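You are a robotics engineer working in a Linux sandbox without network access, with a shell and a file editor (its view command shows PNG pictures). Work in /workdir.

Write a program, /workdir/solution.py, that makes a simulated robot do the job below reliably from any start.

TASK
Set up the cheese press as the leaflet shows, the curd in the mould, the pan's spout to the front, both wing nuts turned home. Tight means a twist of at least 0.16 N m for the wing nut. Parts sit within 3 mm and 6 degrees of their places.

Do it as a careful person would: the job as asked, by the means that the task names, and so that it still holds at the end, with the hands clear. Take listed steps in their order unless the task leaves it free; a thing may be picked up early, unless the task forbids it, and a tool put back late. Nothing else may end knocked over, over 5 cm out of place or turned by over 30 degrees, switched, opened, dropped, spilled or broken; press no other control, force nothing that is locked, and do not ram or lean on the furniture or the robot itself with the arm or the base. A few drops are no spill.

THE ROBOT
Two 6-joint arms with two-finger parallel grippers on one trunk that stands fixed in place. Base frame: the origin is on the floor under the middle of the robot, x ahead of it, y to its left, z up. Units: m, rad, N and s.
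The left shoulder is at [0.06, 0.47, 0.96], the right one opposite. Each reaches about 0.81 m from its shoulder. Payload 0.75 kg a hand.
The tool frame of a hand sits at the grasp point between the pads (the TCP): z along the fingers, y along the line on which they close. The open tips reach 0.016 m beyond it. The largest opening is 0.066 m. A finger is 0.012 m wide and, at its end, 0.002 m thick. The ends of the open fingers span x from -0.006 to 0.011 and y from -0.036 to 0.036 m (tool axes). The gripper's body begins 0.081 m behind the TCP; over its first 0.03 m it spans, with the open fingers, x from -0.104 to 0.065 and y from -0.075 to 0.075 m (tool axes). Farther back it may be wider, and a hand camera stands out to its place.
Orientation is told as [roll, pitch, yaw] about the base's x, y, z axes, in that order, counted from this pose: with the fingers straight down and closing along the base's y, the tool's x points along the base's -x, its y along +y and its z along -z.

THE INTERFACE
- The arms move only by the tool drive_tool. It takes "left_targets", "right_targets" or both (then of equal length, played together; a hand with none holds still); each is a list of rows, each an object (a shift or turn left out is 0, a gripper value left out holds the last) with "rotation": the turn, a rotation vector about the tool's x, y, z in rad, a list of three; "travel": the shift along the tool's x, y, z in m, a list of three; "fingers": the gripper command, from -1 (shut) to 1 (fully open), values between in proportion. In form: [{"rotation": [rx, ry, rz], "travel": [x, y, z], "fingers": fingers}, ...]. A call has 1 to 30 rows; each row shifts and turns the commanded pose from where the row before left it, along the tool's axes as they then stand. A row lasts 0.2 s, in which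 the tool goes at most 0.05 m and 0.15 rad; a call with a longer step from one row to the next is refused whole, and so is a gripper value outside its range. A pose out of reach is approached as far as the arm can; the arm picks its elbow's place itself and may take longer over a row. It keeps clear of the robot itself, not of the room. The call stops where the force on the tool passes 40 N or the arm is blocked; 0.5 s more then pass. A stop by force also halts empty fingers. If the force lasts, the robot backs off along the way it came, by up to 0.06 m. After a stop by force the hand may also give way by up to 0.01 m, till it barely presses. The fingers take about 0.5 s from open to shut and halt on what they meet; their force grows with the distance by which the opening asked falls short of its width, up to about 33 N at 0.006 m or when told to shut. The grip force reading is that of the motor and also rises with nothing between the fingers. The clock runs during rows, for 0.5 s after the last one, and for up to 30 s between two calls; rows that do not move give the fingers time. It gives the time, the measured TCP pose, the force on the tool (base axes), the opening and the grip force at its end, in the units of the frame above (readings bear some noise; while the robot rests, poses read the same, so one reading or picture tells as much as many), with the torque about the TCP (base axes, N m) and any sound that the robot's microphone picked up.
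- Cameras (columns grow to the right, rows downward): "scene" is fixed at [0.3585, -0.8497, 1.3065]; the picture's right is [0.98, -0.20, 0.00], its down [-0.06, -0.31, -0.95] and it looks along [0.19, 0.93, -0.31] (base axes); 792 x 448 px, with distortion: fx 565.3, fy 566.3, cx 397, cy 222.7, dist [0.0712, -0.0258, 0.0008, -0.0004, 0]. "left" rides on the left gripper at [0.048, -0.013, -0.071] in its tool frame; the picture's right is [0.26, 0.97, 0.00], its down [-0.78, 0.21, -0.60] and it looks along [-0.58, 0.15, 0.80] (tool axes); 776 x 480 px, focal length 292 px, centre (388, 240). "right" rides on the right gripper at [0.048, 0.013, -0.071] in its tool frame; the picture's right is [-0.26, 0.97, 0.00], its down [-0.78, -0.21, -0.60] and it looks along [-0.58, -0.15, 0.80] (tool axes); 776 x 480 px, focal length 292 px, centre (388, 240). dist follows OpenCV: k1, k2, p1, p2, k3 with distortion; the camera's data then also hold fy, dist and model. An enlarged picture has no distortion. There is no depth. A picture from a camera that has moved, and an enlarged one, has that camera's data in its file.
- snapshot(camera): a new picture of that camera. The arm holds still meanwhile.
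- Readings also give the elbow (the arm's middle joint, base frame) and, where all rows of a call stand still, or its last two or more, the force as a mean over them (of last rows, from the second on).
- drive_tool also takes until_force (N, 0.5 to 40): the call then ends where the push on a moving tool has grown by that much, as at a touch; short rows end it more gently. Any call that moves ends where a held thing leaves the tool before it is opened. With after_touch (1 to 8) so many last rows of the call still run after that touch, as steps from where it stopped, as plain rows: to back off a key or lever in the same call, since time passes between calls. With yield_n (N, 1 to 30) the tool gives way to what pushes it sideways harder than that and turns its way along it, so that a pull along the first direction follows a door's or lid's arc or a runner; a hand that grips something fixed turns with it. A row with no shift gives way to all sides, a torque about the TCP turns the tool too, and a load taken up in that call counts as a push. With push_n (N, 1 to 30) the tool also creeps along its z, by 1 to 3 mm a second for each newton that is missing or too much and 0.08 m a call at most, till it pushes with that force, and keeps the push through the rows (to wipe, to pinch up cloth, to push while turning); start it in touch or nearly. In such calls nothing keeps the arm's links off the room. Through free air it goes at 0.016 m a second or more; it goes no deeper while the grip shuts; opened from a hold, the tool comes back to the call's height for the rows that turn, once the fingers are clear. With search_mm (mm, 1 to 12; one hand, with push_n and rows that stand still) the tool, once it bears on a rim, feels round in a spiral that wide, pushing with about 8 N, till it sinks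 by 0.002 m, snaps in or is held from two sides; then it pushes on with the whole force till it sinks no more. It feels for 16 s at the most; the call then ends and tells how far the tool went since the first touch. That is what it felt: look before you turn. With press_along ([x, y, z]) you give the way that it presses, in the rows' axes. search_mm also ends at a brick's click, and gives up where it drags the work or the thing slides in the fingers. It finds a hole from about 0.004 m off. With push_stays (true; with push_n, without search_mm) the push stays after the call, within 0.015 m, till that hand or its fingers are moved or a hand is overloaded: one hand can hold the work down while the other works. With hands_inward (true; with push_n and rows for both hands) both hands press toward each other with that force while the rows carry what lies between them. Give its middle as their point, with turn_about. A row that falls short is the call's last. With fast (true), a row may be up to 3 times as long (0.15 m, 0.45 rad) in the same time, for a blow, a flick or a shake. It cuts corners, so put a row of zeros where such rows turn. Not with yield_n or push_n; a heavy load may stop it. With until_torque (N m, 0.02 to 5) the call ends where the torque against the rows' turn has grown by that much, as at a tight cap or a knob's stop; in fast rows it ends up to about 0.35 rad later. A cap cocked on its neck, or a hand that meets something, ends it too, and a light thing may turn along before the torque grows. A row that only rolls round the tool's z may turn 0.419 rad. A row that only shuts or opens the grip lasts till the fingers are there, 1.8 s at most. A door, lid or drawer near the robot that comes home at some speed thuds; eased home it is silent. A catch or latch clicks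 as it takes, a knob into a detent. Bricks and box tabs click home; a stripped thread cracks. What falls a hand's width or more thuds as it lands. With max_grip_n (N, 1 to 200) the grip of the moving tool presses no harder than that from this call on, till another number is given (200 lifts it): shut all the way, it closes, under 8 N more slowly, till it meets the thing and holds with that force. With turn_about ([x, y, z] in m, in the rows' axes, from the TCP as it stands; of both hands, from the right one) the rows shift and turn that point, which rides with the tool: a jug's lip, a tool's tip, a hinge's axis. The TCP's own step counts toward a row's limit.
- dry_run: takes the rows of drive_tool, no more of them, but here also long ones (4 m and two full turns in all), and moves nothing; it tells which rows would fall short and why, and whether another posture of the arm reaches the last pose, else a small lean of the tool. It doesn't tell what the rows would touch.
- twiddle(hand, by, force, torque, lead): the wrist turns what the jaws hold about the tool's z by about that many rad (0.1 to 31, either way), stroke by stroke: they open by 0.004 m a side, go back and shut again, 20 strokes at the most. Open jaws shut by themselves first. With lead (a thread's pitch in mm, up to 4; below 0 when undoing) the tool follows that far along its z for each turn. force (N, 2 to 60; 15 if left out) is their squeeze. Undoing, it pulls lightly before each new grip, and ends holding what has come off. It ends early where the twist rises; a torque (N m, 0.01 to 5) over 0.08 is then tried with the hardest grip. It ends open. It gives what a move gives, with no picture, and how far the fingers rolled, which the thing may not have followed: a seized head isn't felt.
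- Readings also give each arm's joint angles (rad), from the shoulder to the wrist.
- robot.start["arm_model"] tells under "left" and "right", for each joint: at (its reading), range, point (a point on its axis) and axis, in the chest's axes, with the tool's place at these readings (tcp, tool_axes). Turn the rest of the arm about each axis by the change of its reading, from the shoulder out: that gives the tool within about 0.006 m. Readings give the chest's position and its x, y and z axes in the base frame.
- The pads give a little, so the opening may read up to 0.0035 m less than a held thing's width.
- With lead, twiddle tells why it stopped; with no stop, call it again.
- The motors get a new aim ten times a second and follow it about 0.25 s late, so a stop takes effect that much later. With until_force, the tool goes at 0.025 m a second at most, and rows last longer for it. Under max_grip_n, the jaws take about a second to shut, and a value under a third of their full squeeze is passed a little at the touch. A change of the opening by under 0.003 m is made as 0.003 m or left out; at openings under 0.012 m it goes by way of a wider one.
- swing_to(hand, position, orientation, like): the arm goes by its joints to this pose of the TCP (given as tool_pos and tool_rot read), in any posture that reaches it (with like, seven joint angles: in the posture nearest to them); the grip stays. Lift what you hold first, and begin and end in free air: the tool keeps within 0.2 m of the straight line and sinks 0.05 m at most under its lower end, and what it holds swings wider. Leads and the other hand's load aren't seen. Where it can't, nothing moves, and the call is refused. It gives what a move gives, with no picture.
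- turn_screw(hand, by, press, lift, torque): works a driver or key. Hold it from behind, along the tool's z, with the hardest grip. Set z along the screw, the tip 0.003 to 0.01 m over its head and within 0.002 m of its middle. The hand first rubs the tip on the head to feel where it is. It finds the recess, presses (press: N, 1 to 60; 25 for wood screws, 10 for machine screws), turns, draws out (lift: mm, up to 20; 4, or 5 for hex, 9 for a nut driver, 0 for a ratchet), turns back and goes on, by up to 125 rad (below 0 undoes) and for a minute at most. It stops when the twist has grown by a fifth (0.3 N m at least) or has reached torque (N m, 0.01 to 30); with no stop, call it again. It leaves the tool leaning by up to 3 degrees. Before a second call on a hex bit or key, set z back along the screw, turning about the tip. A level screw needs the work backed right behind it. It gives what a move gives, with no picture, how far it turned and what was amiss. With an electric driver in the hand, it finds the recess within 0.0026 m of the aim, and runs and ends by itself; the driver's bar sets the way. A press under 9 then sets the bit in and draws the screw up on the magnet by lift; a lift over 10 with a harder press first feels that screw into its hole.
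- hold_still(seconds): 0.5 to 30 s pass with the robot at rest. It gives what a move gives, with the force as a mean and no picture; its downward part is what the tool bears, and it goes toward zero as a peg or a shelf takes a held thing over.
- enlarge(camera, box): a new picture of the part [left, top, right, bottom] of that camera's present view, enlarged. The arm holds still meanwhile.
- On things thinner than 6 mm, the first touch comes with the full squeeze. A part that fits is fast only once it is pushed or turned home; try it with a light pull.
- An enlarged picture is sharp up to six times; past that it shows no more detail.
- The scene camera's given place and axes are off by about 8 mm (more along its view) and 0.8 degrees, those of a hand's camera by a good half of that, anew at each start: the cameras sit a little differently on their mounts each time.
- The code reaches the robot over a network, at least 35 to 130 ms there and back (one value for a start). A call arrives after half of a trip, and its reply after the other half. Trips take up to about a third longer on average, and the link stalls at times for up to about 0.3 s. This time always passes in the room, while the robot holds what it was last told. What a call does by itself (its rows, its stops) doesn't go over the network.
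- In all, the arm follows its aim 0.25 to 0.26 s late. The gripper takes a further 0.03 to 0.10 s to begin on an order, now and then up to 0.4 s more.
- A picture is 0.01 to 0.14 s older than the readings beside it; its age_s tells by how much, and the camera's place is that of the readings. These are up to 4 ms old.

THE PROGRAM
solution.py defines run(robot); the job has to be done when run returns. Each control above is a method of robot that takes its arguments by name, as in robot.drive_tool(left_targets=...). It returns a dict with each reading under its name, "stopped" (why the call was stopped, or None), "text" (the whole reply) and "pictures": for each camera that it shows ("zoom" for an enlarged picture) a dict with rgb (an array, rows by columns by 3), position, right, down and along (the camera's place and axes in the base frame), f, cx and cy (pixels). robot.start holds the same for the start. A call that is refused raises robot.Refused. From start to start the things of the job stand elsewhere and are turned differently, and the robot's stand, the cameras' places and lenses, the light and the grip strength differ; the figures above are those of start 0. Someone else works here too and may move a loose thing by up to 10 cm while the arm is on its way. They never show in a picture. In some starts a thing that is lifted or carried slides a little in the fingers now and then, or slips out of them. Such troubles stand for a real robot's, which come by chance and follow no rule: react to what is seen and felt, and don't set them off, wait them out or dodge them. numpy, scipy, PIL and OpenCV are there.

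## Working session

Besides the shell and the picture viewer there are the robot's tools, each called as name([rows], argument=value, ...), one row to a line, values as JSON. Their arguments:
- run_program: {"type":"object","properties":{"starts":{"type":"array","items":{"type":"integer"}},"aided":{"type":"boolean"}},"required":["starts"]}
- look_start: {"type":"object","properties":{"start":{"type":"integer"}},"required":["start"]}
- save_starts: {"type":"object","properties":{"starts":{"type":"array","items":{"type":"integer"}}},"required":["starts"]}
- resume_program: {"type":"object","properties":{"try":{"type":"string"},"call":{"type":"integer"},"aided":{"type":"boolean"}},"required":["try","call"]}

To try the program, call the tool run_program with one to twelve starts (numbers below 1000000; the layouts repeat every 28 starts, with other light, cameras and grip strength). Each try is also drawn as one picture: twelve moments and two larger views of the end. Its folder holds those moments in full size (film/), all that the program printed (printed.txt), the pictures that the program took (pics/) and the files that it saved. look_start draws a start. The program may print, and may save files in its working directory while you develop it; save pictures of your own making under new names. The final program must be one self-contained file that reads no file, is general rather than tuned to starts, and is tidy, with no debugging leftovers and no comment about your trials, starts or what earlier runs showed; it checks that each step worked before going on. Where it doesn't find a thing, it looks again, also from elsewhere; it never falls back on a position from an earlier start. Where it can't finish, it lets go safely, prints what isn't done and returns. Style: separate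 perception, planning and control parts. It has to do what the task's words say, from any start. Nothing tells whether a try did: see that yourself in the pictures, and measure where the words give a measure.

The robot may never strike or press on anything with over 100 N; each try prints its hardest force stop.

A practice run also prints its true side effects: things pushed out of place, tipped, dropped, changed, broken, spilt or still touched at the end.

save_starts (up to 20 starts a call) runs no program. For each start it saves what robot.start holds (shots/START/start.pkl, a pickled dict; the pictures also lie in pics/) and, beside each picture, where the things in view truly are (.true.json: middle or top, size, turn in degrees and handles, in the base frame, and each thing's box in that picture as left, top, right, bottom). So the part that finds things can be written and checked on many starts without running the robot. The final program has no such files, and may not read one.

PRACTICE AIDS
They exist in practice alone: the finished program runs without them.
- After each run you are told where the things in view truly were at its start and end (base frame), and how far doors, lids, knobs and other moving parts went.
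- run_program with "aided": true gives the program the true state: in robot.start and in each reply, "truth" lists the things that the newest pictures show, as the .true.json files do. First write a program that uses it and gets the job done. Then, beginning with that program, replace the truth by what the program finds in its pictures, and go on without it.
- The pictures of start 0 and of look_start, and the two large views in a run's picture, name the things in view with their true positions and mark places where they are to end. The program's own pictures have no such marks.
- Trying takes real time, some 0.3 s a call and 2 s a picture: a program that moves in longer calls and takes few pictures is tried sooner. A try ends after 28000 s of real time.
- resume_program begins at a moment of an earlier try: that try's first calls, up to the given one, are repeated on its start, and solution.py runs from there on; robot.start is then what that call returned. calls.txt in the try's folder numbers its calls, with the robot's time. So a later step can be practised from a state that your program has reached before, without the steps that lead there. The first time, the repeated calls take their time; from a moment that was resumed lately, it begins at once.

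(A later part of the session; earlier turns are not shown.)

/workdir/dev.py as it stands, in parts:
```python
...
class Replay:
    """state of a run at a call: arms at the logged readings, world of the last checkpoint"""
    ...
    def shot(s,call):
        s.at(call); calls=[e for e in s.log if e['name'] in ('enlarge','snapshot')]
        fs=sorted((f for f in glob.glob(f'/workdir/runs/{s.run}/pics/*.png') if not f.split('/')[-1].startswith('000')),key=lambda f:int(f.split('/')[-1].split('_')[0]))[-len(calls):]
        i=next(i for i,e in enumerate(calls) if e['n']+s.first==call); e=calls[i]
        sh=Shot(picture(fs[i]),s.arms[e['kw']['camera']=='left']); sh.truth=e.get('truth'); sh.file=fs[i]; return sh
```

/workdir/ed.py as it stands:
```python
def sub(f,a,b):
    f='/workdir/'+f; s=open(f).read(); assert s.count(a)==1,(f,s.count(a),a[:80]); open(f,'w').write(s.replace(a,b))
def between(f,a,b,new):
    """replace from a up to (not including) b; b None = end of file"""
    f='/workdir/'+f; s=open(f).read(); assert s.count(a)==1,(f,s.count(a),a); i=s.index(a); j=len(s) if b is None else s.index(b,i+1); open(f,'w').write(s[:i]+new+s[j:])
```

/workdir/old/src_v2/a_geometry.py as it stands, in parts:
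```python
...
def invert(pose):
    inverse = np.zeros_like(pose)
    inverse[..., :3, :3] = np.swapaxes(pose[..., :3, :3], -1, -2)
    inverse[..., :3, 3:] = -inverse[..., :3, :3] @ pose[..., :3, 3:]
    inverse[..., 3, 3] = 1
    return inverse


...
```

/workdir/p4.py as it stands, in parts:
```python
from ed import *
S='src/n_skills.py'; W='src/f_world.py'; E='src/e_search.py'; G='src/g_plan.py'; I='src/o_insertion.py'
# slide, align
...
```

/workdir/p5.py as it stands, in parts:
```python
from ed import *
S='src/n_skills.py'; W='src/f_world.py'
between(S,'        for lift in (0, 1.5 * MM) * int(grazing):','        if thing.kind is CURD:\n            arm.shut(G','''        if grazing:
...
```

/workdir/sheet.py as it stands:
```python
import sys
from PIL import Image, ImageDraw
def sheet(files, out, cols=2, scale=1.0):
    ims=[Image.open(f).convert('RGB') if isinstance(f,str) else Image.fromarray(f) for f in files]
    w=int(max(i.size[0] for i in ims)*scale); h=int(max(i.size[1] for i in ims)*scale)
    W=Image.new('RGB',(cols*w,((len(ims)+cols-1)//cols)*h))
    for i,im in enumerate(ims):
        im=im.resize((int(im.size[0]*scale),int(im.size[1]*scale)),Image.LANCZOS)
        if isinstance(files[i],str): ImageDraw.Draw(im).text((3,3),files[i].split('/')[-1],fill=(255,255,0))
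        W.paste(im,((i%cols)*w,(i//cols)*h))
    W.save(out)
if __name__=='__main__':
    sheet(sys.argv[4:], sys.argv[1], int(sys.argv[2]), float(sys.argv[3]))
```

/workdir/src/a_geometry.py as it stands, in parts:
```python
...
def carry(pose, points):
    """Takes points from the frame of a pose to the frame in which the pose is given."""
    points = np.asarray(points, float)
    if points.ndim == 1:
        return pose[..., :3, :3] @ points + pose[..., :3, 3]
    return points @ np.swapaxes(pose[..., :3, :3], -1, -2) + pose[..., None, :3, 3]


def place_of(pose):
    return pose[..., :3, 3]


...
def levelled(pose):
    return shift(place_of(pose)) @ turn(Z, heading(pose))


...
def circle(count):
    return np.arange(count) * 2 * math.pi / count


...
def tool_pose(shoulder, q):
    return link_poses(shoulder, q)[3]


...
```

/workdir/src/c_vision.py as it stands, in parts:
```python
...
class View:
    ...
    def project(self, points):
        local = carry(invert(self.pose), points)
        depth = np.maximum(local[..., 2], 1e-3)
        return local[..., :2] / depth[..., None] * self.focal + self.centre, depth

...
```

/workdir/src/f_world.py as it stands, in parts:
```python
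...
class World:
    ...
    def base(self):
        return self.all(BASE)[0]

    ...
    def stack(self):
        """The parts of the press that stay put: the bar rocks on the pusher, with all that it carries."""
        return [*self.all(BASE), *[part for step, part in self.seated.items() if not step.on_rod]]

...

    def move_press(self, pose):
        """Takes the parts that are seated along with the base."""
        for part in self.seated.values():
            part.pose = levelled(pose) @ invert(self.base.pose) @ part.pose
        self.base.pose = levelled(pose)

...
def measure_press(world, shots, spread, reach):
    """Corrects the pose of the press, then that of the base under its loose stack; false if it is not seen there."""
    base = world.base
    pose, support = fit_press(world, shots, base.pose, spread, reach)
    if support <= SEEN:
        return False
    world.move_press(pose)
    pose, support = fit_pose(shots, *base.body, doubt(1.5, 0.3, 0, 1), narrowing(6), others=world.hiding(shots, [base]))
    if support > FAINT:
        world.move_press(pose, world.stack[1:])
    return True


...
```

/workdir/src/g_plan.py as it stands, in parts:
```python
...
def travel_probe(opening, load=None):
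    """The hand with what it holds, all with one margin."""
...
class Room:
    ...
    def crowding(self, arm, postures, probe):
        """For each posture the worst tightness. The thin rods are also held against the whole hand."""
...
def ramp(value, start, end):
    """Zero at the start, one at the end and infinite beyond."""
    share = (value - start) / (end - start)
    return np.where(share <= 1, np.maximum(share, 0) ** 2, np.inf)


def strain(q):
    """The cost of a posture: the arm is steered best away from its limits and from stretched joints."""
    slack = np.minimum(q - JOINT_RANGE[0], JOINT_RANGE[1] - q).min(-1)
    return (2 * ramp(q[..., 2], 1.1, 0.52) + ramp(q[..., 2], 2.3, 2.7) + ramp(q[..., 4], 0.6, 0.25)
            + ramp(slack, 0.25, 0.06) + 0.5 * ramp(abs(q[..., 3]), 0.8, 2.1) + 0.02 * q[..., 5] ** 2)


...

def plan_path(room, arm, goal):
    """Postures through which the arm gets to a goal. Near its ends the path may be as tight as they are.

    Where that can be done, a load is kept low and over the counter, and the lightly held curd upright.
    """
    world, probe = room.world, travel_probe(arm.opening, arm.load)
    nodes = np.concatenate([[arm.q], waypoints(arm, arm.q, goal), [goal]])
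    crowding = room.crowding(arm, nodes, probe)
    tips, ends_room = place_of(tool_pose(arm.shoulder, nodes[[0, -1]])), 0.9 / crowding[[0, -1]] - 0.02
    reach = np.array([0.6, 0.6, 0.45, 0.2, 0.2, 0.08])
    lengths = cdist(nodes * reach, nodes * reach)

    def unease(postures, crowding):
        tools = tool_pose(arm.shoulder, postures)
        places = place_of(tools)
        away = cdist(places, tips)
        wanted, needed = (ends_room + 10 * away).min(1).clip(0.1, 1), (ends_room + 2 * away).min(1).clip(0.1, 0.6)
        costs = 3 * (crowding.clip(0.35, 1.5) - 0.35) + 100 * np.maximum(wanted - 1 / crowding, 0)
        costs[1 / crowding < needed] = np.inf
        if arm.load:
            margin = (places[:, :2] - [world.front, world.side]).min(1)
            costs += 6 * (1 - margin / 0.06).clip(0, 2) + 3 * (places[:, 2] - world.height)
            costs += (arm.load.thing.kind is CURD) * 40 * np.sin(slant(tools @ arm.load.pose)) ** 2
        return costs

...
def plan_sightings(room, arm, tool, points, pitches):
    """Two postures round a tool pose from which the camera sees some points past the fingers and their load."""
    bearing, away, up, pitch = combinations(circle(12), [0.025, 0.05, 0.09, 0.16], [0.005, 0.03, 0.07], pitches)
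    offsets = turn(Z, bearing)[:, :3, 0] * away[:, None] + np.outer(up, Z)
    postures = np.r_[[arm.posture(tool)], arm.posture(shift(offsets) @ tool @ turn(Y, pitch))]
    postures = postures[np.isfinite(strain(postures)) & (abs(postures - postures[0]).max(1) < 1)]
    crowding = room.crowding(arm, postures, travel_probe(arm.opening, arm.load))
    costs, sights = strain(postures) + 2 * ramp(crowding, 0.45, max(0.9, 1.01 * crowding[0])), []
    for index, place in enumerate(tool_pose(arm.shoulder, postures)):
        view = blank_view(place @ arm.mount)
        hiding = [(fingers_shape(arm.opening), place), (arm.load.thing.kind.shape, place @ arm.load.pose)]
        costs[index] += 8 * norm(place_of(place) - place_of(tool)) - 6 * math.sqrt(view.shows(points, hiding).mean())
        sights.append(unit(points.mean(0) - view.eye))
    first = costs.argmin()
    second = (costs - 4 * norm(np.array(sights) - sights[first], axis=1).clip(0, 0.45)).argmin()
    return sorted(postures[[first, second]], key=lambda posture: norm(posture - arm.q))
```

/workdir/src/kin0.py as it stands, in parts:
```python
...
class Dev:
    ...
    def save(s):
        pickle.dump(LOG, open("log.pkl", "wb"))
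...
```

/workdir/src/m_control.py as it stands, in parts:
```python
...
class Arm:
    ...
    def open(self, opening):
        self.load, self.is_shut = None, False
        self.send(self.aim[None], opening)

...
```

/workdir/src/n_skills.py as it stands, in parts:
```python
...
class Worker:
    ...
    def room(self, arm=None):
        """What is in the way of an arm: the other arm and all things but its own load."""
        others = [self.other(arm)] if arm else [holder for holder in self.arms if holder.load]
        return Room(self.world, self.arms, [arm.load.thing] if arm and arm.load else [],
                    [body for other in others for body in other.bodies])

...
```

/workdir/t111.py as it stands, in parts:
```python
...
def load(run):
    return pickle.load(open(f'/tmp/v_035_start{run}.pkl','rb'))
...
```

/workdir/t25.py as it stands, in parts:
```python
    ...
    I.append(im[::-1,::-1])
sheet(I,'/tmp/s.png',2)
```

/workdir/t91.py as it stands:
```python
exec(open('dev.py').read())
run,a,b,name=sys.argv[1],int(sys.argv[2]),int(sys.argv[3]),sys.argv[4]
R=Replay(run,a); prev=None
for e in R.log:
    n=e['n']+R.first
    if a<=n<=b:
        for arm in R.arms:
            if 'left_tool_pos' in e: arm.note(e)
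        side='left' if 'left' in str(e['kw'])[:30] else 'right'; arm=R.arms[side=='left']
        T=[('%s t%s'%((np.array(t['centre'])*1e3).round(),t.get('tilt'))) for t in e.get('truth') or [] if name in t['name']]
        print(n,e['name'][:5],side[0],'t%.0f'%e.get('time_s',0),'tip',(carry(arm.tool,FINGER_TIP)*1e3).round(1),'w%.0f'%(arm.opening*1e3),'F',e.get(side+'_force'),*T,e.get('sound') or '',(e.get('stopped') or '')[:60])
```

```bash
cd /workdir && python3 - <<'E'
from ed import *
sub('src/f_world.py','''    def move_press(self, pose):
        """Takes the parts that are seated along with the base."""
        for part in self.seated.values():
            part.pose = levelled(pose) @ invert(self.base.pose) @ part.pose
''','''    def move_press(self, pose, staying=()):
        """Takes the parts that are seated along with the base."""
        for part in self.seated.values():
            if part not in staying:
                part.pose = levelled(pose) @ invert(self.base.pose) @ part.pose
''')
sub('src/f_world.py',"world.move_press(pose, world.stack[1:])","world.move_press(pose, world.stack)")
sub('src/g_plan.py','''def plan_path(room, arm, goal):''','''def exposure(world, tools, load):
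    """The cost of carrying a load high up, or near the counter's edge or beyond it."""
    centres = carry(tools @ load.pose, load.thing.kind.shape.centre)
    margins = (centres[:, :2] - [world.front, world.side]).min(1)
    return 6 * (1 - margins / 0.06).clip(0, 2.5) + 3 * (centres[:, 2] - world.height)


def plan_path(room, arm, goal):''')
sub('src/g_plan.py','''            margin = (places[:, :2] - [world.front, world.side]).min(1)
            costs += 6 * (1 - margin / 0.06).clip(0, 2) + 3 * (places[:, 2] - world.height)
''','''            costs += exposure(room.world, tools, arm.load)
''')
sub('src/g_plan.py','''        places = place_of(tools)
        away = cdist(places, tips)
''','''        away = cdist(place_of(tools), tips)
''')
sub('src/g_plan.py','''    world, probe = room.world, travel_probe(arm.opening, arm.load)
    nodes''','''    probe = travel_probe(arm.opening, arm.load)
    nodes''')
sub('src/g_plan.py','''    costs, sights = strain(postures) + 2 * ramp(crowding, 0.45, max(0.9, 1.01 * crowding[0])), []
    for index, place in enumerate(tool_pose(arm.shoulder, postures)):
''','''    costs, sights = strain(postures) + 2 * ramp(crowding, 0.45, max(0.9, 1.01 * crowding[0])), []
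    places = tool_pose(arm.shoulder, postures)
    costs += exposure(room.world, places, arm.load) / 3
    for index, place in enumerate(places):
''')
E
cat src/e_search.py; sed -n 84,203p src/f_world.py
```

```text
# ---- Finding things: colours say where to look, edges say what is there -----------------

# The mean and the spread of a material's log brightness, warmth and purple tint.
MATERIALS = {"dark": [(4.0, -0.03, -0.01), (0.35, 0.08, 0.03)], "board": [(4.35, 0.34, 0.07), (0.3, 0.1, 0.035)],
             "wood": [(4.95, 0.25, -0.06), (0.3, 0.06, 0.03)], "brass": [(4.4, 0.52, -0.23), (0.5, 0.13, 0.08)],
             "curd": [(5.2, 0.1, -0.07), (0.25, 0.045, 0.025)], "green": [(4.8, -0.07, -0.45), (0.3, 0.07, 0.1)],
             "blue": [(4.7, -0.45, -0.03), (0.3, 0.09, 0.04)], "pale": [(4.95, 0.01, 0.0), (0.4, 0.06, 0.025)]}


def material_odds(rgb):
    """How likely each pixel shows each material (0 to 255); the picture's greys set its white balance."""
    tone = np.log(cv2.GaussianBlur(np.float32(rgb), (0, 0), 1.3) + 8) @ np.float32([[0, 0.5, 0.5], [1, 0, -1], [0, -0.5, 0.5]])
    for _ in range(2):
        tone[..., 1:] -= np.median(tone[norm(tone[..., 1:], axis=-1) < 0.2][::20, 1:], axis=0)
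    odds = np.array([(1 + np.square((tone - mean) / spread) @ np.float32([1 / 8] * 3)) ** -6
                     for mean, spread in np.float32([*MATERIALS.values()])])
    odds = dict(zip(MATERIALS, odds / (odds.sum(0) + 1e-5)))
    grey = np.float32(rgb[..., 1])
    glitter = cv2.GaussianBlur(abs(grey - cv2.GaussianBlur(grey, (0, 0), 2)), (0, 0), 2)
    odds["coil"] = (odds["pale"] + odds["dark"]) * glitter ** 2 / (glitter ** 2 + 16 ** 2)
    return {material: np.uint8(255 * share) for material, share in odds.items()}


def best_views(shots, point, count):
    """The shots that show a point largest and most from above."""
    shown = [shot for shot in shots if shot.shows(point[None])[0]]
    return sorted(shown, key=lambda shot: -shot.focal * (shot.eye - point)[2] / norm(shot.eye - point) ** 2)[:count]


def stencil(shape, orientation, cell):
    """Weighs a shape's outline from above against a band round it."""
    half = math.ceil(shape.radius / cell) + 6
    spots = (np.indices((2 * half + 1,) * 2).reshape(2, -1).T - half) * cell
    rays = np.insert(spots, 2, -50, axis=1) @ orientation[:3, :3]
    inside = np.float32(np.isfinite(shape.entry(shape.centre + 50 * orientation[2, :3], rays))).reshape(2 * half + 1, -1)
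    band = cv2.dilate(inside, np.ones((11, 11))) - cv2.dilate(inside, np.ones((3, 3)))
    return inside / inside.sum() - band / band.sum()


class Survey:
    """What a number of shots agree to show of the workplace."""
    CELL, LOW = 2 * MM, 16 * MM

    def __init__(self, shots, height):
        self.shots, self.height, self.chart = shots, height, Chart(*WORKPLACE, self.CELL)
        self.odds = [material_odds(shot.rgb) for shot in shots]
        self.levels = {}

    def share(self, material, level):
        """The share of a material in the views of each spot on a level above the counter."""
        if level not in self.levels:
            votes, total = 0, 0.02
            for shot, odds in zip(self.shots, self.odds):
                pixels, steepness = self.chart.lookup(shot, self.height + level)
                weight = (steepness > 0.4) * steepness ** 4
                votes += weight * np.array([cv2.remap(layer, pixels, None, cv2.INTER_LINEAR) for layer in odds.values()])
                total += weight
            self.levels[level] = dict(zip(self.odds[0], votes / total / 255))
        return self.levels[level][material]

    def ring_likeness(self):
        """How much each spot of the bare counter looks like a smooth ring round a hole: a washer is as dark as the counter."""
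        radii = np.hypot(*np.indices((17, 17)) - 8) * self.CELL / MM
        ring = np.float32(np.interp(radii, [3.5, 5.5, 13, 15], [0, 1, 1, 0.5]))
        votes, total = 0, 0.1
        for shot in self.shots:
            pixels, steepness = self.chart.lookup(shot, self.height + 5 * MM)
            tone = np.log(cv2.remap(cv2.GaussianBlur(np.float32(shot.rgb).mean(2), (0, 0), 1), pixels, None, cv2.INTER_LINEAR) + 8)
            match = cv2.matchTemplate(tone, ring, cv2.TM_CCOEFF_NORMED, mask=np.float32(radii < 15.5))
            weight = (steepness > 0.4) * steepness ** 4
            votes, total = votes + weight * np.pad(np.nan_to_num(match).clip(-1, 1), 8), total + weight
        return np.float32(votes / total)

    def guesses(self, kind, floor=0.0):
        """Likely poses of a thing by its colour and outline, with their scores; the floor counts from the counter."""
        coarse = math.ceil(kind.shape.radius / 0.045)
        for rest in kind.rests:
            stature = np.ptp(carry(rest, kind.shape.corners)[:, 2])
            share = self.share(kind.material, floor + self.LOW)
            if 0.036 < stature < 0.1:
                share = np.minimum(share, self.share(kind.material, round(floor + stature, 2)))
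            share = cv2.blur(share, (coarse, coarse))[::coarse, ::coarse]
            pattern = stencil(kind.shape, rest, coarse * self.CELL)
            period = 2 * math.pi if rest is ON_ITS_SIDE else kind.period
            yaws = np.arange(0, period + 1e-6, min(0.3, 0.012 / kind.shape.radius))
            scores = np.array([cv2.filter2D(share, -1, cv2.warpAffine(
                pattern, cv2.getRotationMatrix2D((len(pattern) // 2,) * 2, yaw / DEG, 1), pattern.shape)) for yaw in yaws])
            best = np.maximum(scores.max(0), 2 * self.ring_likeness - 0.7 if kind is WASHER and not floor else -1)
            for row, column in np.argwhere((best == cv2.dilate(best, np.ones((11, 11)))) & (best > 0.08)):
                pose = turn(Z, yaws[scores[:, row, column].argmax()]) @ rest @ shift(-kind.shape.centre)
                foot = self.height - carry(pose, kind.shape.corners)[:, 2].min()
                yield best[row, column], shift([*self.chart.spots[row * coarse, column * coarse], foot]) @ pose
        return [thing.body for thing in self.things if thing not in without] + self.fixtures

    def hiding(self, shots, things):
        """The bodies that may hide some things in pictures; a camera's own load is among the shot's blockers."""
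        return self.bodies([*things, *self.all(BOARD), *[shot.arm.load.thing for shot in shots if shot.arm.load]])

    def ground(self, points):
        """The height of the counter, board, rest or plinth under points; in the pan or the mould that of their rim."""
        points = np.atleast_2d(points)
        floors = [board.body for board in self.all(BOARD)] + [(PLINTH, base.pose) for base in self.all(BASE)]
        floors += [(Placed(step.kind.shape.hull, step.seat), self.base.pose) for step in self.seated if step.kind in (PAN, MOULD)]
        heights = np.full(len(points), self.height)
        for shape, pose in floors + [body for body in self.fixtures if body[0] is RESTS]:
            top = shape.corners[:, 2].max()
            probes = carry(invert(pose), points) * [1, 1, 0] + (top - MM) * Z
            heights = np.where(shape.distance(probes) < 0, np.maximum(heights, self.height + top), heights)
        return heights

    def room_behind(self, points):
        """How far points are from the backdrop."""
        if self.backdrop is None:
            return np.ones(len(points))
        sheared = points[:, :2] - np.outer(points[:, 2] - self.height, [self.BACKDROP_SLOPE, 0])
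        return map_coordinates(self.backdrop, self.chart.pixel(sheared).T[::-1], order=0, mode="nearest")

    def has_room_for(self, thing):
        """Whether a thing could be there: near the boards, before the backdrop and in no other thing."""
        centre = thing.centre[None]
        for other in self.things:
            solid, gap = (other.kind.shape, -2 * MM) if other in self.stack else (other.kind.shape.hull, 6 * MM)
            if (other.kind is not BOARD or thing.kind is BOARD) and Placed(solid, other.pose).distance(centre)[0] < gap:
                return False
        if self.backdrop is None:
            return centre[0, 0] < 0.7
        return (self.room_behind(centre)[0] > -0.05 and centre[0, 0] > self.front - 0.02
                and min(board.distance(centre)[0] for board in self.all(BOARD)) < 0.22)

    def chart_counter(self, survey):
        """Finds the counter's edges, which are a little beyond the boards, and the backdrop."""
        self.chart, dark = survey.chart, survey.share("dark", 0)
        spots = np.dstack([self.chart.spots, np.full(self.chart.spots.shape[:2], self.height + 5 * MM)])
        x, y = spots[:, 0, 0], spots[0, :, 1]
        near, self.side = np.min([board.corners[:, :2].min(0) for board in self.all(BOARD)], 0)
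        beyond = (np.median(dark[:, abs(y) < 0.3], axis=1) < 0.5) & (x < near - 0.01)
        self.front = np.clip(x[beyond].max(initial=0), near - 0.045, near - 0.012)
        known = np.any([thing.distance(spots.reshape(-1, 3)) < 8 * MM for thing in self.things], 0).reshape(dark.shape)
        behind = np.outer(x > min(board.centre[0] for board in self.all(BOARD)) + 0.135, y > self.side - 0.07)
        foreign = cv2.morphologyEx(np.uint8((dark < 0.25) & behind & ~known), cv2.MORPH_OPEN, np.ones((15, 15)))
        foreign = cv2.morphologyEx(np.maximum.accumulate(foreign, 0), cv2.MORPH_CLOSE, np.ones((1, 41)))
        self.backdrop = (distance_transform_edt(1 - foreign) - distance_transform_edt(foreign)) * self.chart.cell

    def chart_fixtures(self, survey):
        """One of the boards carries two rests and two stakes."""
        wood = survey.share("wood", 20 * MM)
        marks = np.array([solid.corners.mean(0) for solid in STAKES.solids + RESTS.solids])
        marks = np.r_[marks[:2], marks[2:] + 16 * MM * X, marks[2:] - 16 * MM * X]
        poses = [board.pose @ turn(Z, angle) for board in self.all(BOARD) for angle in (0, math.pi)]
        pose = max(poses, key=lambda pose: np.median(map_coordinates(wood, survey.chart.pixel(carry(pose, marks)).T[::-1])))
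        self.fixtures = [(RESTS, pose), (STAKES, pose)]


SURE, DOUBTFUL = 0.48, 0.25
ALL_FLOORS = (0.0, 0.036, 0.1)


def best_heading(views, shape, pose, angles, others=()):
    """Of some turns of a round thing about its axis, the one at which the pictures show its spout, tab or wings."""
    feature, turned = Shape(*shape.solids[1:]), pose @ turn(Z, angles)
    traces = [trace_body(views, feature, pose, pose, 4 * MM, [(shape, pose), *others], 2 * MM) for pose in turned]
    scores = np.array([matched_edges(trace, np.zeros(6), 1.2)[1].sum() / (trace.weight.sum() + 10) if trace else 0
                       for trace in traces])
    return turned[(np.roll(scores, 1) + 2 * scores + np.roll(scores, -1)).argmax()]


def measure_afresh(world, shots, kind, pose):
    """Fits a thing from a rough guess; returns it with the share of its edges that were found.

    The outline of a stout drum on its side does not tell its heading, so several are tried.
    """
    shape, centre = kind.shape, carry(pose, kind.shape.centre)
    ground = world.ground(centre)[0]
    views, others = best_views(shots, np.array([*centre[:2], ground + 0.01]), 5), world.bodies(world.all(BOARD))
    propped = kind not in (BASE, BOARD) and world.ground(carry(pose, shape.corners * 1.1)).max() > min(ground, world.height + 0.02)
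    tilt = 10 * DEG if propped or slant(pose) > 1 else 1 * DEG
    reach = np.clip(shape.radius / 4, 6 * MM, 12 * MM)
    spread = np.r_[reach / 2, reach / 2, 4 * MM if propped else 1 * MM, tilt, tilt, 10 * DEG]
    headings, depths = combinations(circle(8) / 2 if kind in (MOULD, CURD) and slant(pose) > 1 else [0],
                                    [0, 0.01] if ground > world.height + 0.04 else [0])
    pose, _ = max((fit_pose(views, shape, guess, spread, [reach, reach / 2, 3 * MM], others=others) for guess in
                   shift(centre - np.outer(depths, Z)) @ turn(Z, headings) @ shift(-centre) @ pose), key=lambda fit: fit[1])
    if kind.period == 2 * math.pi:
        pose = best_heading(views, shape, pose, circle(120), others)
    pose, support = fit_pose(views, shape, pose, spread / 2, np.array([4, 2, 1.5]) * MM, others=others)
    shown, whole = (sum(len(visible_edges(view, shape, pose, hiding)[0]) for view in views) for hiding in (others, ()))
    return Thing(kind, pose), support * min(1, len(views) / 2, 1.5 * shown / max(whole, 1))


def search(world, survey, kind, near=None, floors=(0.0,)):
    """Things of a kind that are not yet known, with their support: first the sure ones, then the doubtful."""
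    doubtful, guesses = [], []
    for floor in floors:
        for score, pose in survey.guesses(kind, floor):
            rise = world.ground(carry(pose, kind.shape.centre))[0] - world.height
            if -0.015 < rise - floor < 0.02:
                guesses.append((score, Thing(kind, shift(rise * Z) @ pose)))
    for _, guess in sorted(guesses, key=lambda guess: -guess[0]):
        if world.has_room_for(guess) and (near is None or norm(guess.centre[:2] - near[:2]) < 0.2):
            thing, support = measure_afresh(world, survey.shots, kind, guess.pose)
            if support > SURE and world.has_room_for(thing):
                yield thing, support
            else:
                doubtful.append((thing, support))
            if len(doubtful) > 0.6 / kind.shape.radius:
                break
    for thing, support in sorted(doubtful, key=lambda find: -find[1])[:4]:
        if support > DOUBTFUL and world.has_room_for(thing):
            yield thing, support


# ---- Keeping track of things ---------------------------------------------------------------
```

```bash
cd /workdir && python3 - <<'E'
exec(open('dev.py').read())
R=Replay('037_start36',499); W=R.world
calls=[e['n'] for e in R.log if e['name'] in('enlarge','snapshot') and 491<=e['n']<=551]; print(calls)
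P=np.array([[.407,.232,.945]]); ims=[]
for c in calls:
    s=R.shot(c); u=s.project(P)[0][0]
    if 0<u[0]<776 and 0<u[1]<480:
        im=s.rgb.copy(); cv2.circle(im,(int(u[0]),int(u[1])),40,(255,0,255),1); cv2.putText(im,str(c),(5,30),0,1,(255,255,0),2); ims.append(im)
print(len(ims)); ims=(ims+[0*ims[0]]*6)[:6]
Image.fromarray(np.vstack([np.hstack(ims[:3]),np.hstack(ims[3:])])).resize((1552,640)).save('/tmp/s.png')
E
```

```text
[495, 497, 499, 503, 505, 507, 509, 511, 513, 515, 517, 520, 522, 524, 526, 528, 530, 532, 534, 537, 539, 541, 543, 545, 547, 549, 551]
13
```

View /tmp/s.png

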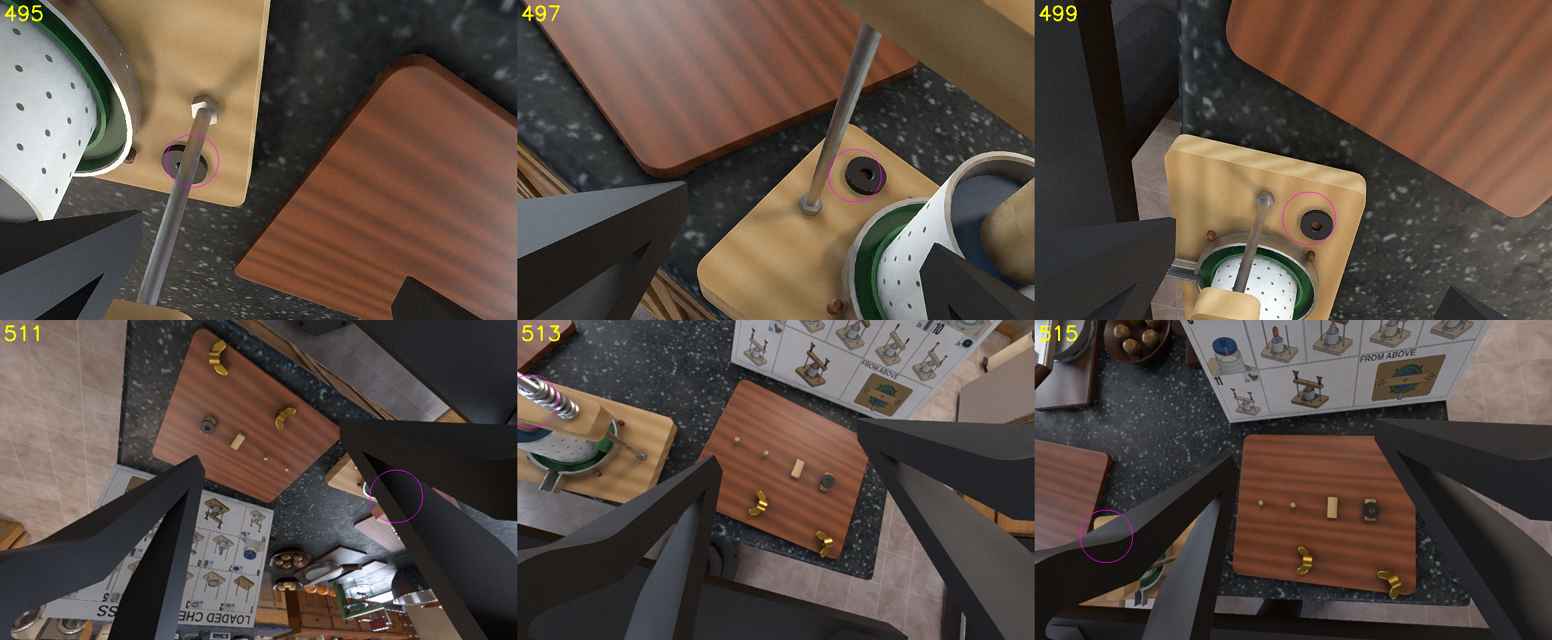

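```bash
cd /workdir && sed -i 's/^ALL_FLOORS = (0.0, 0.036, 0.1)/ALL_FLOORS = (0.0, 0.018, 0.036, 0.1)/' src/f_world.py && (timeout 400 python3 t115.py 037_start36 503 534 washer .444,-.21 > /tmp/a.txt 2>&1 &) ; cd /workdir; timeout 400 python3 t115.py 037_start36 495 499 washer .444,-.21; sleep 20; cat /tmp/a.txt
```

```text
[ 0.45 -0.22  0.94] 3
[([0.407, 0.232, 0.945], 180, 71.0), ([0.444, -0.274, 0.935], 0, -95.0)]
[414. 227. 944.] tilt 0 yaw -0 sup 0.55 2s
[('left', array([414., 227., 944.]), 0.028, 0.7), ('left', array([ 368.,  238., 1127.]), 0.028, 0.4)] 4s
[ 0.45 -0.22  0.94] 16
[([0.407, 0.232, 0.945], 180, 71.0), ([0.444, -0.274, 0.935], 0, -95.0)]
[413. 226. 945.] tilt 1 yaw -0 sup 0.55 11s
[('left', array([413., 226., 944.]), 0.028, 0.7), ('left', array([ 368.,  238., 1127.]), 0.028, 0.4)] 13s
```

```bash
cd /workdir && sed -n '/^#39[0-9] /,/^#49[0-9] /p' runs/037_start55/log.txt | grep -v -E ' settle |checkpoint| > ' | cut -c1-200 | head -70
```

```text
#390 t695 r1510    fit427 thing washer v1 sup 0.92 d [ 0.49 -0.27 -1.12] [ 0.1 -0.  -0. ]
#392 t697 r1514    fit428 thing washer v1 sup 0.93 d [0.21 0.15 0.14] [ 0. -0. -0.]
#396 t703 r1524    shut -> 36.5 F [-3.9, -0.9, 2.2]
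#399 t706 r1531    shut -> 35.8 F [4.7, 0.3, -0.2]
#401 t710 r1537    !! take Lost the washer was lost from sight
#401 t710 r1537   !! fit Lost the washer was lost from sight
#401 t710 r1537  find_again  washer[ 450. -311.  935.] t0
#409 t720 r1556  fit  step9:washer
#409 t720 r1556   plan_transfer -> [<right lean -29 az -90 at [ 449. -311.  933.] c0.9> <right lean -30 az -143 at [ 379.  -70. 1126.] c0.3 FINAL>] 0s
#409 t720 r1556   take  washer[ 449. -311.  936.] t0 <right lean -29 az -90 at [ 449. -311.  933.] c0.9>
#412 t727 r1566    fit430 thing washer v1 sup 0.78 d [-0.19 -0.23 -1.01] [ 0.2  0.  -0. ]
#414 t728 r1569    fit431 thing washer v1 sup 0.82 d [-0.02 -0.14 -0.1 ] [ 0.1  0.  -0. ]
#417 t734 r1578    shut -> 36.5 F [-1.8, 0.1, 2.2]
#420 t737 r1583    shut -> 35.8 F [1.9, 1.2, -1.1]
#422 t740 r1588    !! take Lost the washer was lost from sight
#422 t740 r1588   !! fit Lost the washer was lost from sight
#422 t740 r1588  find_again  washer[ 449. -311.  935.] t0
#429 t749 r1607  fit  step9:washer
#429 t749 r1607   plan_transfer -> [<right lean 39 az 59 at [ 448. -311.  933.] c0.7> <right lean 40 az 51 at [ 379.  -70. 1126.] c0.0 FINAL>] 0s
#429 t749 r1607   take  washer[ 448. -311.  936.] t0 <right lean 39 az 59 at [ 448. -311.  933.] c0.7>
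#432 t756 r1617    fit433 thing washer v1 sup 0.91 d [-0.07 -0.68 -1.09] [ 0.2 -0.2 -0. ]
#434 t758 r1621    fit434 thing washer v1 sup 0.93 d [ 0.02 -0.04 -0.1 ] [ 0.1 -0.  -0. ]
#436 t761 r1625    shut -> 25.9 F [-3.7, -0.6, 1.0]
#438 t763 r1631    fit435 load washer v1 sup 0.94 d [-0.01 -0.06 -0.3 ] [ 0.1  0.2 -0.1]
#438 t763 r1631   plan_transfer -> [<right lean 40 az 50 at [ 379.  -70. 1126.] c0.0 FINAL>] 0s
#438 t763 r1631   run right washer off [  71.4 -242.6 -164. ]
#440 t766 r1638    fit436 load washer v1 sup 0.81 d [-0.02  0.01  0.46] [ 0.1 -0.2 -0.1]
#440 t766 r1638    fit437 load washer v1 sup 0.81 d [-0.03  0.01  0.47] [ 0.1 -0.2 -0.1]
#442 t770 r1647    fit438 load washer v1 sup 0.76 d [-0.02  0.02  0.44] [ 0.  -0.2 -0. ]
#442 t770 r1647    fit439 s press v2 sup 0.57 d [ 0.28 -0.19  0.04] [-0.  0. -0.]
#447 t778 r1663    fit440 load washer v1 sup 0.85 d [ 0.21  0.07 -0.12] [-0.   0.1  0. ]
#447 t778 r1664    fit441 s press v3 sup 0.57 d [-0.  0.  0.] [-0.  0. -0.]
#447 t778 r1664    fit442 rod_end press v1 sup 0.47 d [ 0.31 -0.33 -0.  ] [-0.  0. -0.]
#447 t778 r1664    HOVER [-0.1  0.1] TRUE (1 0) z238 t0 y-9
#449 t780 r1670    fit443 load washer v1 sup 0.88 d [ 0.2   0.08 -0.1 ] [-0.  0.  0.]
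#451 t782 r1676    fit444 load washer v1 sup 0.86 d [ 0.2   0.08 -0.11] [-0.  0.  0.]
#453 t786 r1680    check_seat right washer off [0. 0. 0.]
#454 t786 r1681     fit445 on_guide washer v1 sup 0.76 d [0.16 0.5  0.28] [ 0.2 -0.  -0. ]
#454 t786 r1681  fit  step10:washer
#454 t786 r1681   plan_transfer -> [<right lean 60 az -254 at [ 454. -364.  933.] c0.8> <right lean 59 az 66 at [ 359.  119. 1126.] c0.6 FINAL>] 0s
#454 t786 r1681   take  washer[ 454. -364.  936.] t0 <right lean 60 az -254 at [ 454. -364.  933.] c0.8>
#457 t790 r1688    fit446 thing washer v1 sup 0.39 d [-6.4   0.23  0.46] [-1.1  0.9  0. ]
#459 t793 r1692    fit447 thing washer v1 sup 0.40 d [0.16 1.1  0.51] [-0.4  0.   0. ]
#462 t799 r1700    shut -> 19.4 F [2.2, -0.7, 3.0]
#463 t800 r1702    !! take Stopped the right arm was stopped: stopped in row 1 (right hand): the held thing left the tool; the commanded pose is now the measured one
#463 t800 r1702   !! fit Stopped the right arm was stopped: stopped in row 1 (right hand): the held thing left the tool; the commanded pose is now the measured one
#464 t801 r1703  fit  step10:washer
#464 t801 r1703   plan_transfer -> [<right lean 59 az -255 at [ 447. -363.  934.] c0.5> <right lean 59 az 66 at [ 359.  119. 1126.] c0.6 FINAL>] 0s
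#464 t801 r1703   take  washer[ 447. -363.  937.] t1 <right lean 59 az -255 at [ 447. -363.  934.] c0.5>
#469 t810 r1717    fit448 thing washer v1 sup 0.32 d [4.58 9.36 1.49] [-2.2 -0.3  0. ]
#471 t813 r1721    fit449 thing washer v1 sup 0.30 d [-0.32  0.45 -0.19] [-0.4 -0.1  0. ]
#471 t813 r1721    !! take Lost the washer was lost from sight
#471 t813 r1721   !! fit Lost the washer was lost from sight
#471 t813 r1721  find_again  washer[ 452. -354.  938.] t3
#482 t834 r1755   fit477  washer v2 sup 0.76 d [ 0.16 -0.39  1.56] [21.2  0.8 -0. ]
#482 t834 r1755  fit  step10:washer
#482 t834 r1755   plan_transfer -> [<right lean 38 az -89 at [ 449. -388.  930.] c0.4> <right lean 59 az 66 at [ 359.  119. 1126.] c0.4 FINAL>] 0s
#482 t834 r1755   take  washer[ 449. -389.  933.] t22 <right lean 38 az -89 at [ 449. -388.  930.] c0.4>
#485 t838 r1760    fit478 thing washer v1 sup 0.86 d [-0.18  0.24 -1.04] [0.5 0.4 0.2]
#487 t840 r1763    fit479 thing washer v1 sup 0.87 d [-0.09 -0.06 -0.14] [-0.  0.  0.]
```

```bash
cd /workdir && python3 t91.py 037_start55 392 400 "spring washer" | cut -c1-110; grep -n "^RESTS" -A2 src/b_models.py; grep -h "thing washer v1" runs/03[457]_*/log.txt | awk '{print $9}' | sort | awk '{printf "%s ",$1}' | cut -c1-300; echo; grep -h -E "take  washer" -A12 runs/037_*/log.txt | grep -E "take  washer|shut ->" | cut -c1-130 | awk '/take/{printf "\n%s",$0} /shut/{printf " |%s",$6}' | sed 's/ r[0-9]* *take  washer//' 
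```

```text
392 enlar r t0 tip [ 449.  -322.2  944.4] w42 F None [ 452. -308.  935.] t0 [ 456. -373.  935.] t0  
393 drive r t698 tip [ 448.8 -309.6  933.5] w42 F [1.7, -1.0, 4.2] [ 452. -308.  935.] t0 [ 456. -373.  935.] 
394 drive r t700 tip [ 449.9 -309.   933.9] w42 F [1.8, -0.3, -5.0] [ 452. -308.  935.] t0 [ 456. -373.  935.]
395 drive r t701 tip [ 448.9 -308.6  930.9] w42 F [-0.1, -0.7, 2.2] [ 452. -308.  935.] t0 [ 456. -373.  935.]
396 drive r t703 tip [ 449.2 -308.6  930.4] w36 F [-3.9, -0.9, 2.2] [ 451. -308.  935.] t0 [ 456. -373.  935.]
397 drive r t704 tip [ 449.8 -308.6  930.5] w42 F [5.2, -0.5, 0.6] [ 451. -308.  935.] t0 [ 456. -373.  935.] 
398 drive r t706 tip [ 449.4 -309.2  934. ] w42 F [1.2, 1.0, -5.1] [ 451. -308.  935.] t0 [ 456. -373.  935.] 
399 drive r t706 tip [ 449.4 -309.3  934.2] w36 F [4.7, 0.3, -0.2] [ 451. -308.  936.] t0 [ 456. -373.  936.] 
400 drive r t708 tip [ 449.4 -309.3  934.1] w42 F [1.4, 0.2, -0.1] [ 451. -308.  935.] t0 [ 456. -373.  935.] 
63:RESTS = Shape(*[box((-18, 18), (y - 8, y + 8), (10, 18)) for y in (-20, -85)])
64-STAKES = Shape(*[Lathe([(0, 0), (3.5, 0), (3.5, 16), (0, 16)], (0, y, 10)) for y in (50, 110)])
65-UPRIGHT, ON_ITS_SIDE, UPSIDE_DOWN = turn(X, np.array([0, 90, 180]) * DEG)
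0.03 0.30 0.32 0.39 0.40 0.68 0.69 0.72 0.73 0.73 0.75 0.77 0.77 0.77 0.78 0.78 0.80 0.81 0.81 0.82 0.83 0.83 0.84 0.84 0.85 0.86 0.86 0.86 0.86 0.86 0.86 0.86 0.86 0.87 0.87 0.87 0.87 0.87 0.88 0.88 0.88 0.88 0.88 0.89 0.89 0.89 0.89 0.89 0.89 0.89 0.89 0.89 0.89 0.90 0.90 0.90 0.90 0.90 0.90 0.90 


#582 t960[ 465. -354.  935.] t0 <right lean 49 az -14 at [ 465. -354.  933.] c0.4> |26.4
#613 t998[ 465. -419.  935.] t0 <right lean 29 az 15 at [ 465. -419.  933.] c0.1> |26.6
#395 t587[ 455. -465.  937.] t0 <right lean 49 az 14 at [ 455. -465.  934.] c1.1> |26.6
#420 t615[ 455. -531.  937.] t0 <right lean 29 az 0 at [ 455. -531.  934.] c0.0> |24.8
#559 t885[ 480. -168.  937.] t0 <right lean 49 az -29 at [ 480. -168.  934.] c0.9> |26.7
#583 t919[ 480. -233.  937.] t0 <right lean 29 az 29 at [ 480. -233.  934.] c0.1> |26.6
#601 t967[324. -14. 918.] t0 <left lean 20 az -22 at [324. -14. 916.] c0.7> |27.2 |26.6
#456 t744[ 448. -216.  936.] t0 <right lean 39 az 0 at [ 448. -216.  934.] c0.0> |24.8
#472 t786[349. -65. 928.] t0 <left lean 30 az -31 at [349. -65. 926.] c0.8> |27.2 |26.4
#408 t663[ 458. -218.  936.] t0 <right lean 39 az 0 at [ 458. -218.  933.] c0.0> |24.9
#425 t710[396. -88. 928.] t0 <left lean 49 az -22 at [396. -88. 925.] c0.8> |25.5 |24.9
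#456 t754[ 457. -283.  936.] t0 <right lean 60 az -254 at [ 457. -283.  933.] c0.8> |37.5 |26.6
#393 t615[ 460. -234.  936.] t0 <right lean 29 az 29 at [ 460. -234.  934.] c0.1> |26.7
#409 t675[405. -78. 928.] t0 <left lean 40 az -39 at [405. -78. 926.] c0.8> |27.1 |26.5
#436 t713[ 461. -299.  936.] t0 <right lean 60 az -254 at [ 461. -299.  934.] c0.8>
#446 t727[ 462. -300.  936.] t0 <right lean 60 az -255 at [ 462. -300.  934.] c0.8> |27.1 |26.2
#406 t677[ 517. -355.  937.] t0 <right lean 39 az -15 at [ 517. -355.  934.] c0.3> |26.4
#432 t714[ 514. -420.  937.] t0 <right lean 60 az -254 at [ 514. -420.  934.] c0.8> |38.2 |26.6
#385 t683[ 452. -299.  936.] t0 <right lean 39 az -14 at [ 452. -299.  933.] c0.4>
#388 t689[ 449. -311.  936.] t0 <right lean 40 az -269 at [ 449. -311.  933.] c0.9> |36.5 |35.8
#409 t720[ 449. -311.  936.] t0 <right lean -29 az -90 at [ 449. -311.  933.] c0.9> |36.5 |35.8
#429 t749[ 448. -311.  936.] t0 <right lean 39 az 59 at [ 448. -311.  933.] c0.7> |25.9
#454 t786[ 454. -364.  936.] t0 <right lean 60 az -254 at [ 454. -364.  933.] c0.8> |19.4
#464 t801[ 447. -363.  937.] t1 <right lean 59 az -255 at [ 447. -363.  934.] c0.5>
#482 t834[ 449. -389.  933.] t22 <right lean 38 az -89 at [ 449. -388.  930.] c0.4> |35.0 |26.9
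```

```bash
cd /workdir && sed -n '/^#14[0-9] /,/^#35[0-9] /p' runs/037_start31/log.txt | grep -v -E ' settle |checkpoint| > |load|s press|thing' | cut -c1-200 | head -70
```

```text
#142 t293 r720    shut -> 20.8 F [-10.1, 6.3, -0.1]
#144 t294 r727   plan_transfer -> [<left lean 40 az -62 at [594.  77. 914.] c0.0> <left lean 20 az -63 at [594.  77. 914.] c1.8> <left lean 20 az -31 at [492. 304. 924.] c1.0> <left lean 59 az -121 at
#144 t294 r727   put_down  <left lean 40 az -62 at [594.  77. 914.] c0.0>
#153 t306 r751   plan_transfer -> [<left lean -20 az -241 at [594.  77. 915.] c1.1> <left lean -19 az -84 at [522. 348. 924.] c1.0> <left lean 39 az 5 at [522. 348. 924.] c1.2> <left lean 40 az -51 at
#153 t306 r751   take  grid[594.  77. 932.] t0 <left lean -20 az -241 at [594.  77. 915.] c1.1>
#161 t320 r771    shut -> 20.8 F [2.0, -0.6, 3.6]
#163 t321 r779   plan_transfer -> [<left lean -20 az -195 at [369. -22. 946.] c0.2> <right lean 40 az -15 at [369. -22. 946.] c0.2> <right lean 40 az 39 at [594.   5. 914.] c0.9> <left lean 50 az -50 
#163 t321 r779   run left grid off [227.3  98.9  -1.5]
#174 t352 r844    HOVER [-0.5 -0.1] TRUE (0 0) z48 t0 y75
#180 t358 r858    check_seat left grid off [0. 0. 0.]
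#181 t358 r860     fit332 on_guide grid v1 sup 0.57 d [-0.41 -0.4   0.38] [ 0.  -0.5 -0. ]
#181 t358 r864   plan_transfer -> [<left lean 9 az -16 at [368. -22. 946.] c1.0> <left lean 9 az -14 at [532.  59. 914.] c1.6> <left lean 50 az -104 at [532.  59. 914.] c0.3> <left lean 50 az 0 at [36
#181 t358 r864   take  grid[368. -22. 963.] t0 <left lean 9 az -16 at [368. -22. 946.] c1.0>
#187 t368 r878    shut -> 20.8 F [1.4, -2.3, 5.4]
#189 t370 r888   plan_transfer -> [<left lean 9 az -15 at [369. -22. 946.] c0.8> <right lean 40 az -15 at [369. -22. 946.] c0.2> <right lean 40 az 44 at [369. -22. 946.] c1.4> <left lean 59 az -45 at 
#189 t370 r888   run left grid off [-2.1 -0.2 31.8]
#200 t386 r923    HOVER [-0.5  0.1] TRUE (-1 0) z48 t0 y75
#206 t392 r937    check_seat left grid off [0. 0. 0.]
#207 t392 r938     fit343 on_guide grid v1 sup 0.57 d [ 0.74  0.03 -0.07] [-0.1 -0.3  0.9]
#207 t392 r941   plan_transfer -> [<right lean 40 az 52 at [360. -39. 947.] c0.0> <right lean 40 az 74 at [565. -11. 914.] c0.3> <left lean 59 az -105 at [565. -11. 914.] c1.9> <left lean 59 az 0 at [
#207 t392 r941   take  grid[369. -22. 964.] t0 <right lean 40 az 52 at [360. -39. 947.] c0.0>
#215 t410 r966    shut -> 4.6 F [0.7, -2.9, -1.8]
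#217 t412 r979   plan_transfer ->  8s
#217 t412 r979   run right grid off [ -8.3 -11.6  34.2]
#230 t436 r1031    HOVER [-0.1  0.1] TRUE (1 -1) z49 t0 y16
#236 t442 r1043    check_seat right grid off [0. 0. 0.]
#237 t442 r1044     fit357 on_guide grid v1 sup 0.71 d [0.27 1.29 0.63] [-0.   0.1  0.4]
#237 t442 r1049   plan_transfer -> [<left lean -39 az -164 at [368. -25. 948.] c0.1> <left lean -40 az -266 at [418. 411. 924.] c0.0> <left lean 50 az -266 at [418. 411. 924.] c1.1> <left lean 50 az 0
#237 t442 r1049   take  grid[368. -25. 965.] t0 <left lean -39 az -164 at [368. -25. 948.] c0.1>
#245 t460 r1068    shut -> 2.8 F [0.3, -4.2, 4.4]
#247 t462 r1075   plan_transfer -> [<left lean -40 az 80 at [523. 361. 924.] c0.3> <left lean 59 az 81 at [523. 361. 924.] c2.4> <left lean 59 az 0 at [369. -22. 946.] c1.0 FINAL>] 4s
#247 t462 r1075   put_down  <left lean -40 az 80 at [523. 361. 924.] c0.3>
#255 t480 r1102   plan_transfer -> [<left lean 60 az 80 at [522. 360. 926.] c2.2> <left lean 59 az 0 at [369. -22. 946.] c1.0 FINAL>] 0s
#255 t480 r1102   take  grid[522. 360. 943.] t0 <left lean 60 az 80 at [522. 360. 926.] c2.2>
#261 t489 r1115    shut -> 2.8 F [16.4, -10.4, 0.5]
#263 t491 r1119   plan_transfer -> [<left lean 60 az -1 at [369. -22. 946.] c0.6 FINAL>] 0s
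#263 t491 r1119   run left grid off [155.3 386.    7.3]
#273 t513 r1168    HOVER [-0.6 -0.1] TRUE (0 4) z49 t0 y-1
#282 t521 r1189    HOVER [0.7 0.2] TRUE (1 4) z49 t0 y-1
#292 t530 r1211    HOVER [1.8 0.2] TRUE (2 4) z50 t0 y-1
#298 t536 r1227    HOVER [-0.9  0.5] TRUE (0 5) z46 t2 y-1
#307 t544 r1246    HOVER [-0.4 -0.8] TRUE (0 4) z49 t1 y-1
#310 t548 r1255    set_aside  grid[368. -21. 974.] t3
#310 t548 r1256     plan_transfer -> [<left lean 59 az -73 at [575. -33. 914.] c0.2 FINAL>] 0s
#310 t548 r1256     put_down  <left lean 59 az -73 at [575. -33. 914.] c0.2 FINAL>
#321 t564 r1289    !! run Trouble the grid does not go in
#321 t564 r1289   !! fit Trouble the grid does not go in
#321 t564 r1289  fit  step1:grid
#321 t564 r1289   plan_transfer -> [<left lean 60 az -73 at [576. -32. 915.] c0.6> <left lean 59 az -1 at [366. -23. 946.] c0.6 FINAL>] 0s
#321 t564 r1289   take  grid[576. -32. 932.] t0 <left lean 60 az -73 at [576. -32. 915.] c0.6>
#327 t570 r1300    shut -> 2.8 F [-0.5, 1.2, 3.6]
#329 t572 r1304   plan_transfer -> [<left lean 60 az -1 at [366. -23. 946.] c0.5 FINAL>] 0s
#329 t572 r1304   run left grid off [207.8  -7.2  -0. ]
#339 t596 r1353    HOVER [-0.4 -0.3] TRUE (-1 0) z48 t0 y-1
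#345 t602 r1366    check_seat left grid off [0. 0. 0.]
#346 t602 r1367     fit402 on_guide grid v1 sup 0.56 d [-0.72  0.33  0.33] [ 0.1 -0.6 -0.2]
#346 t602 r1368   align  step1:grid
```

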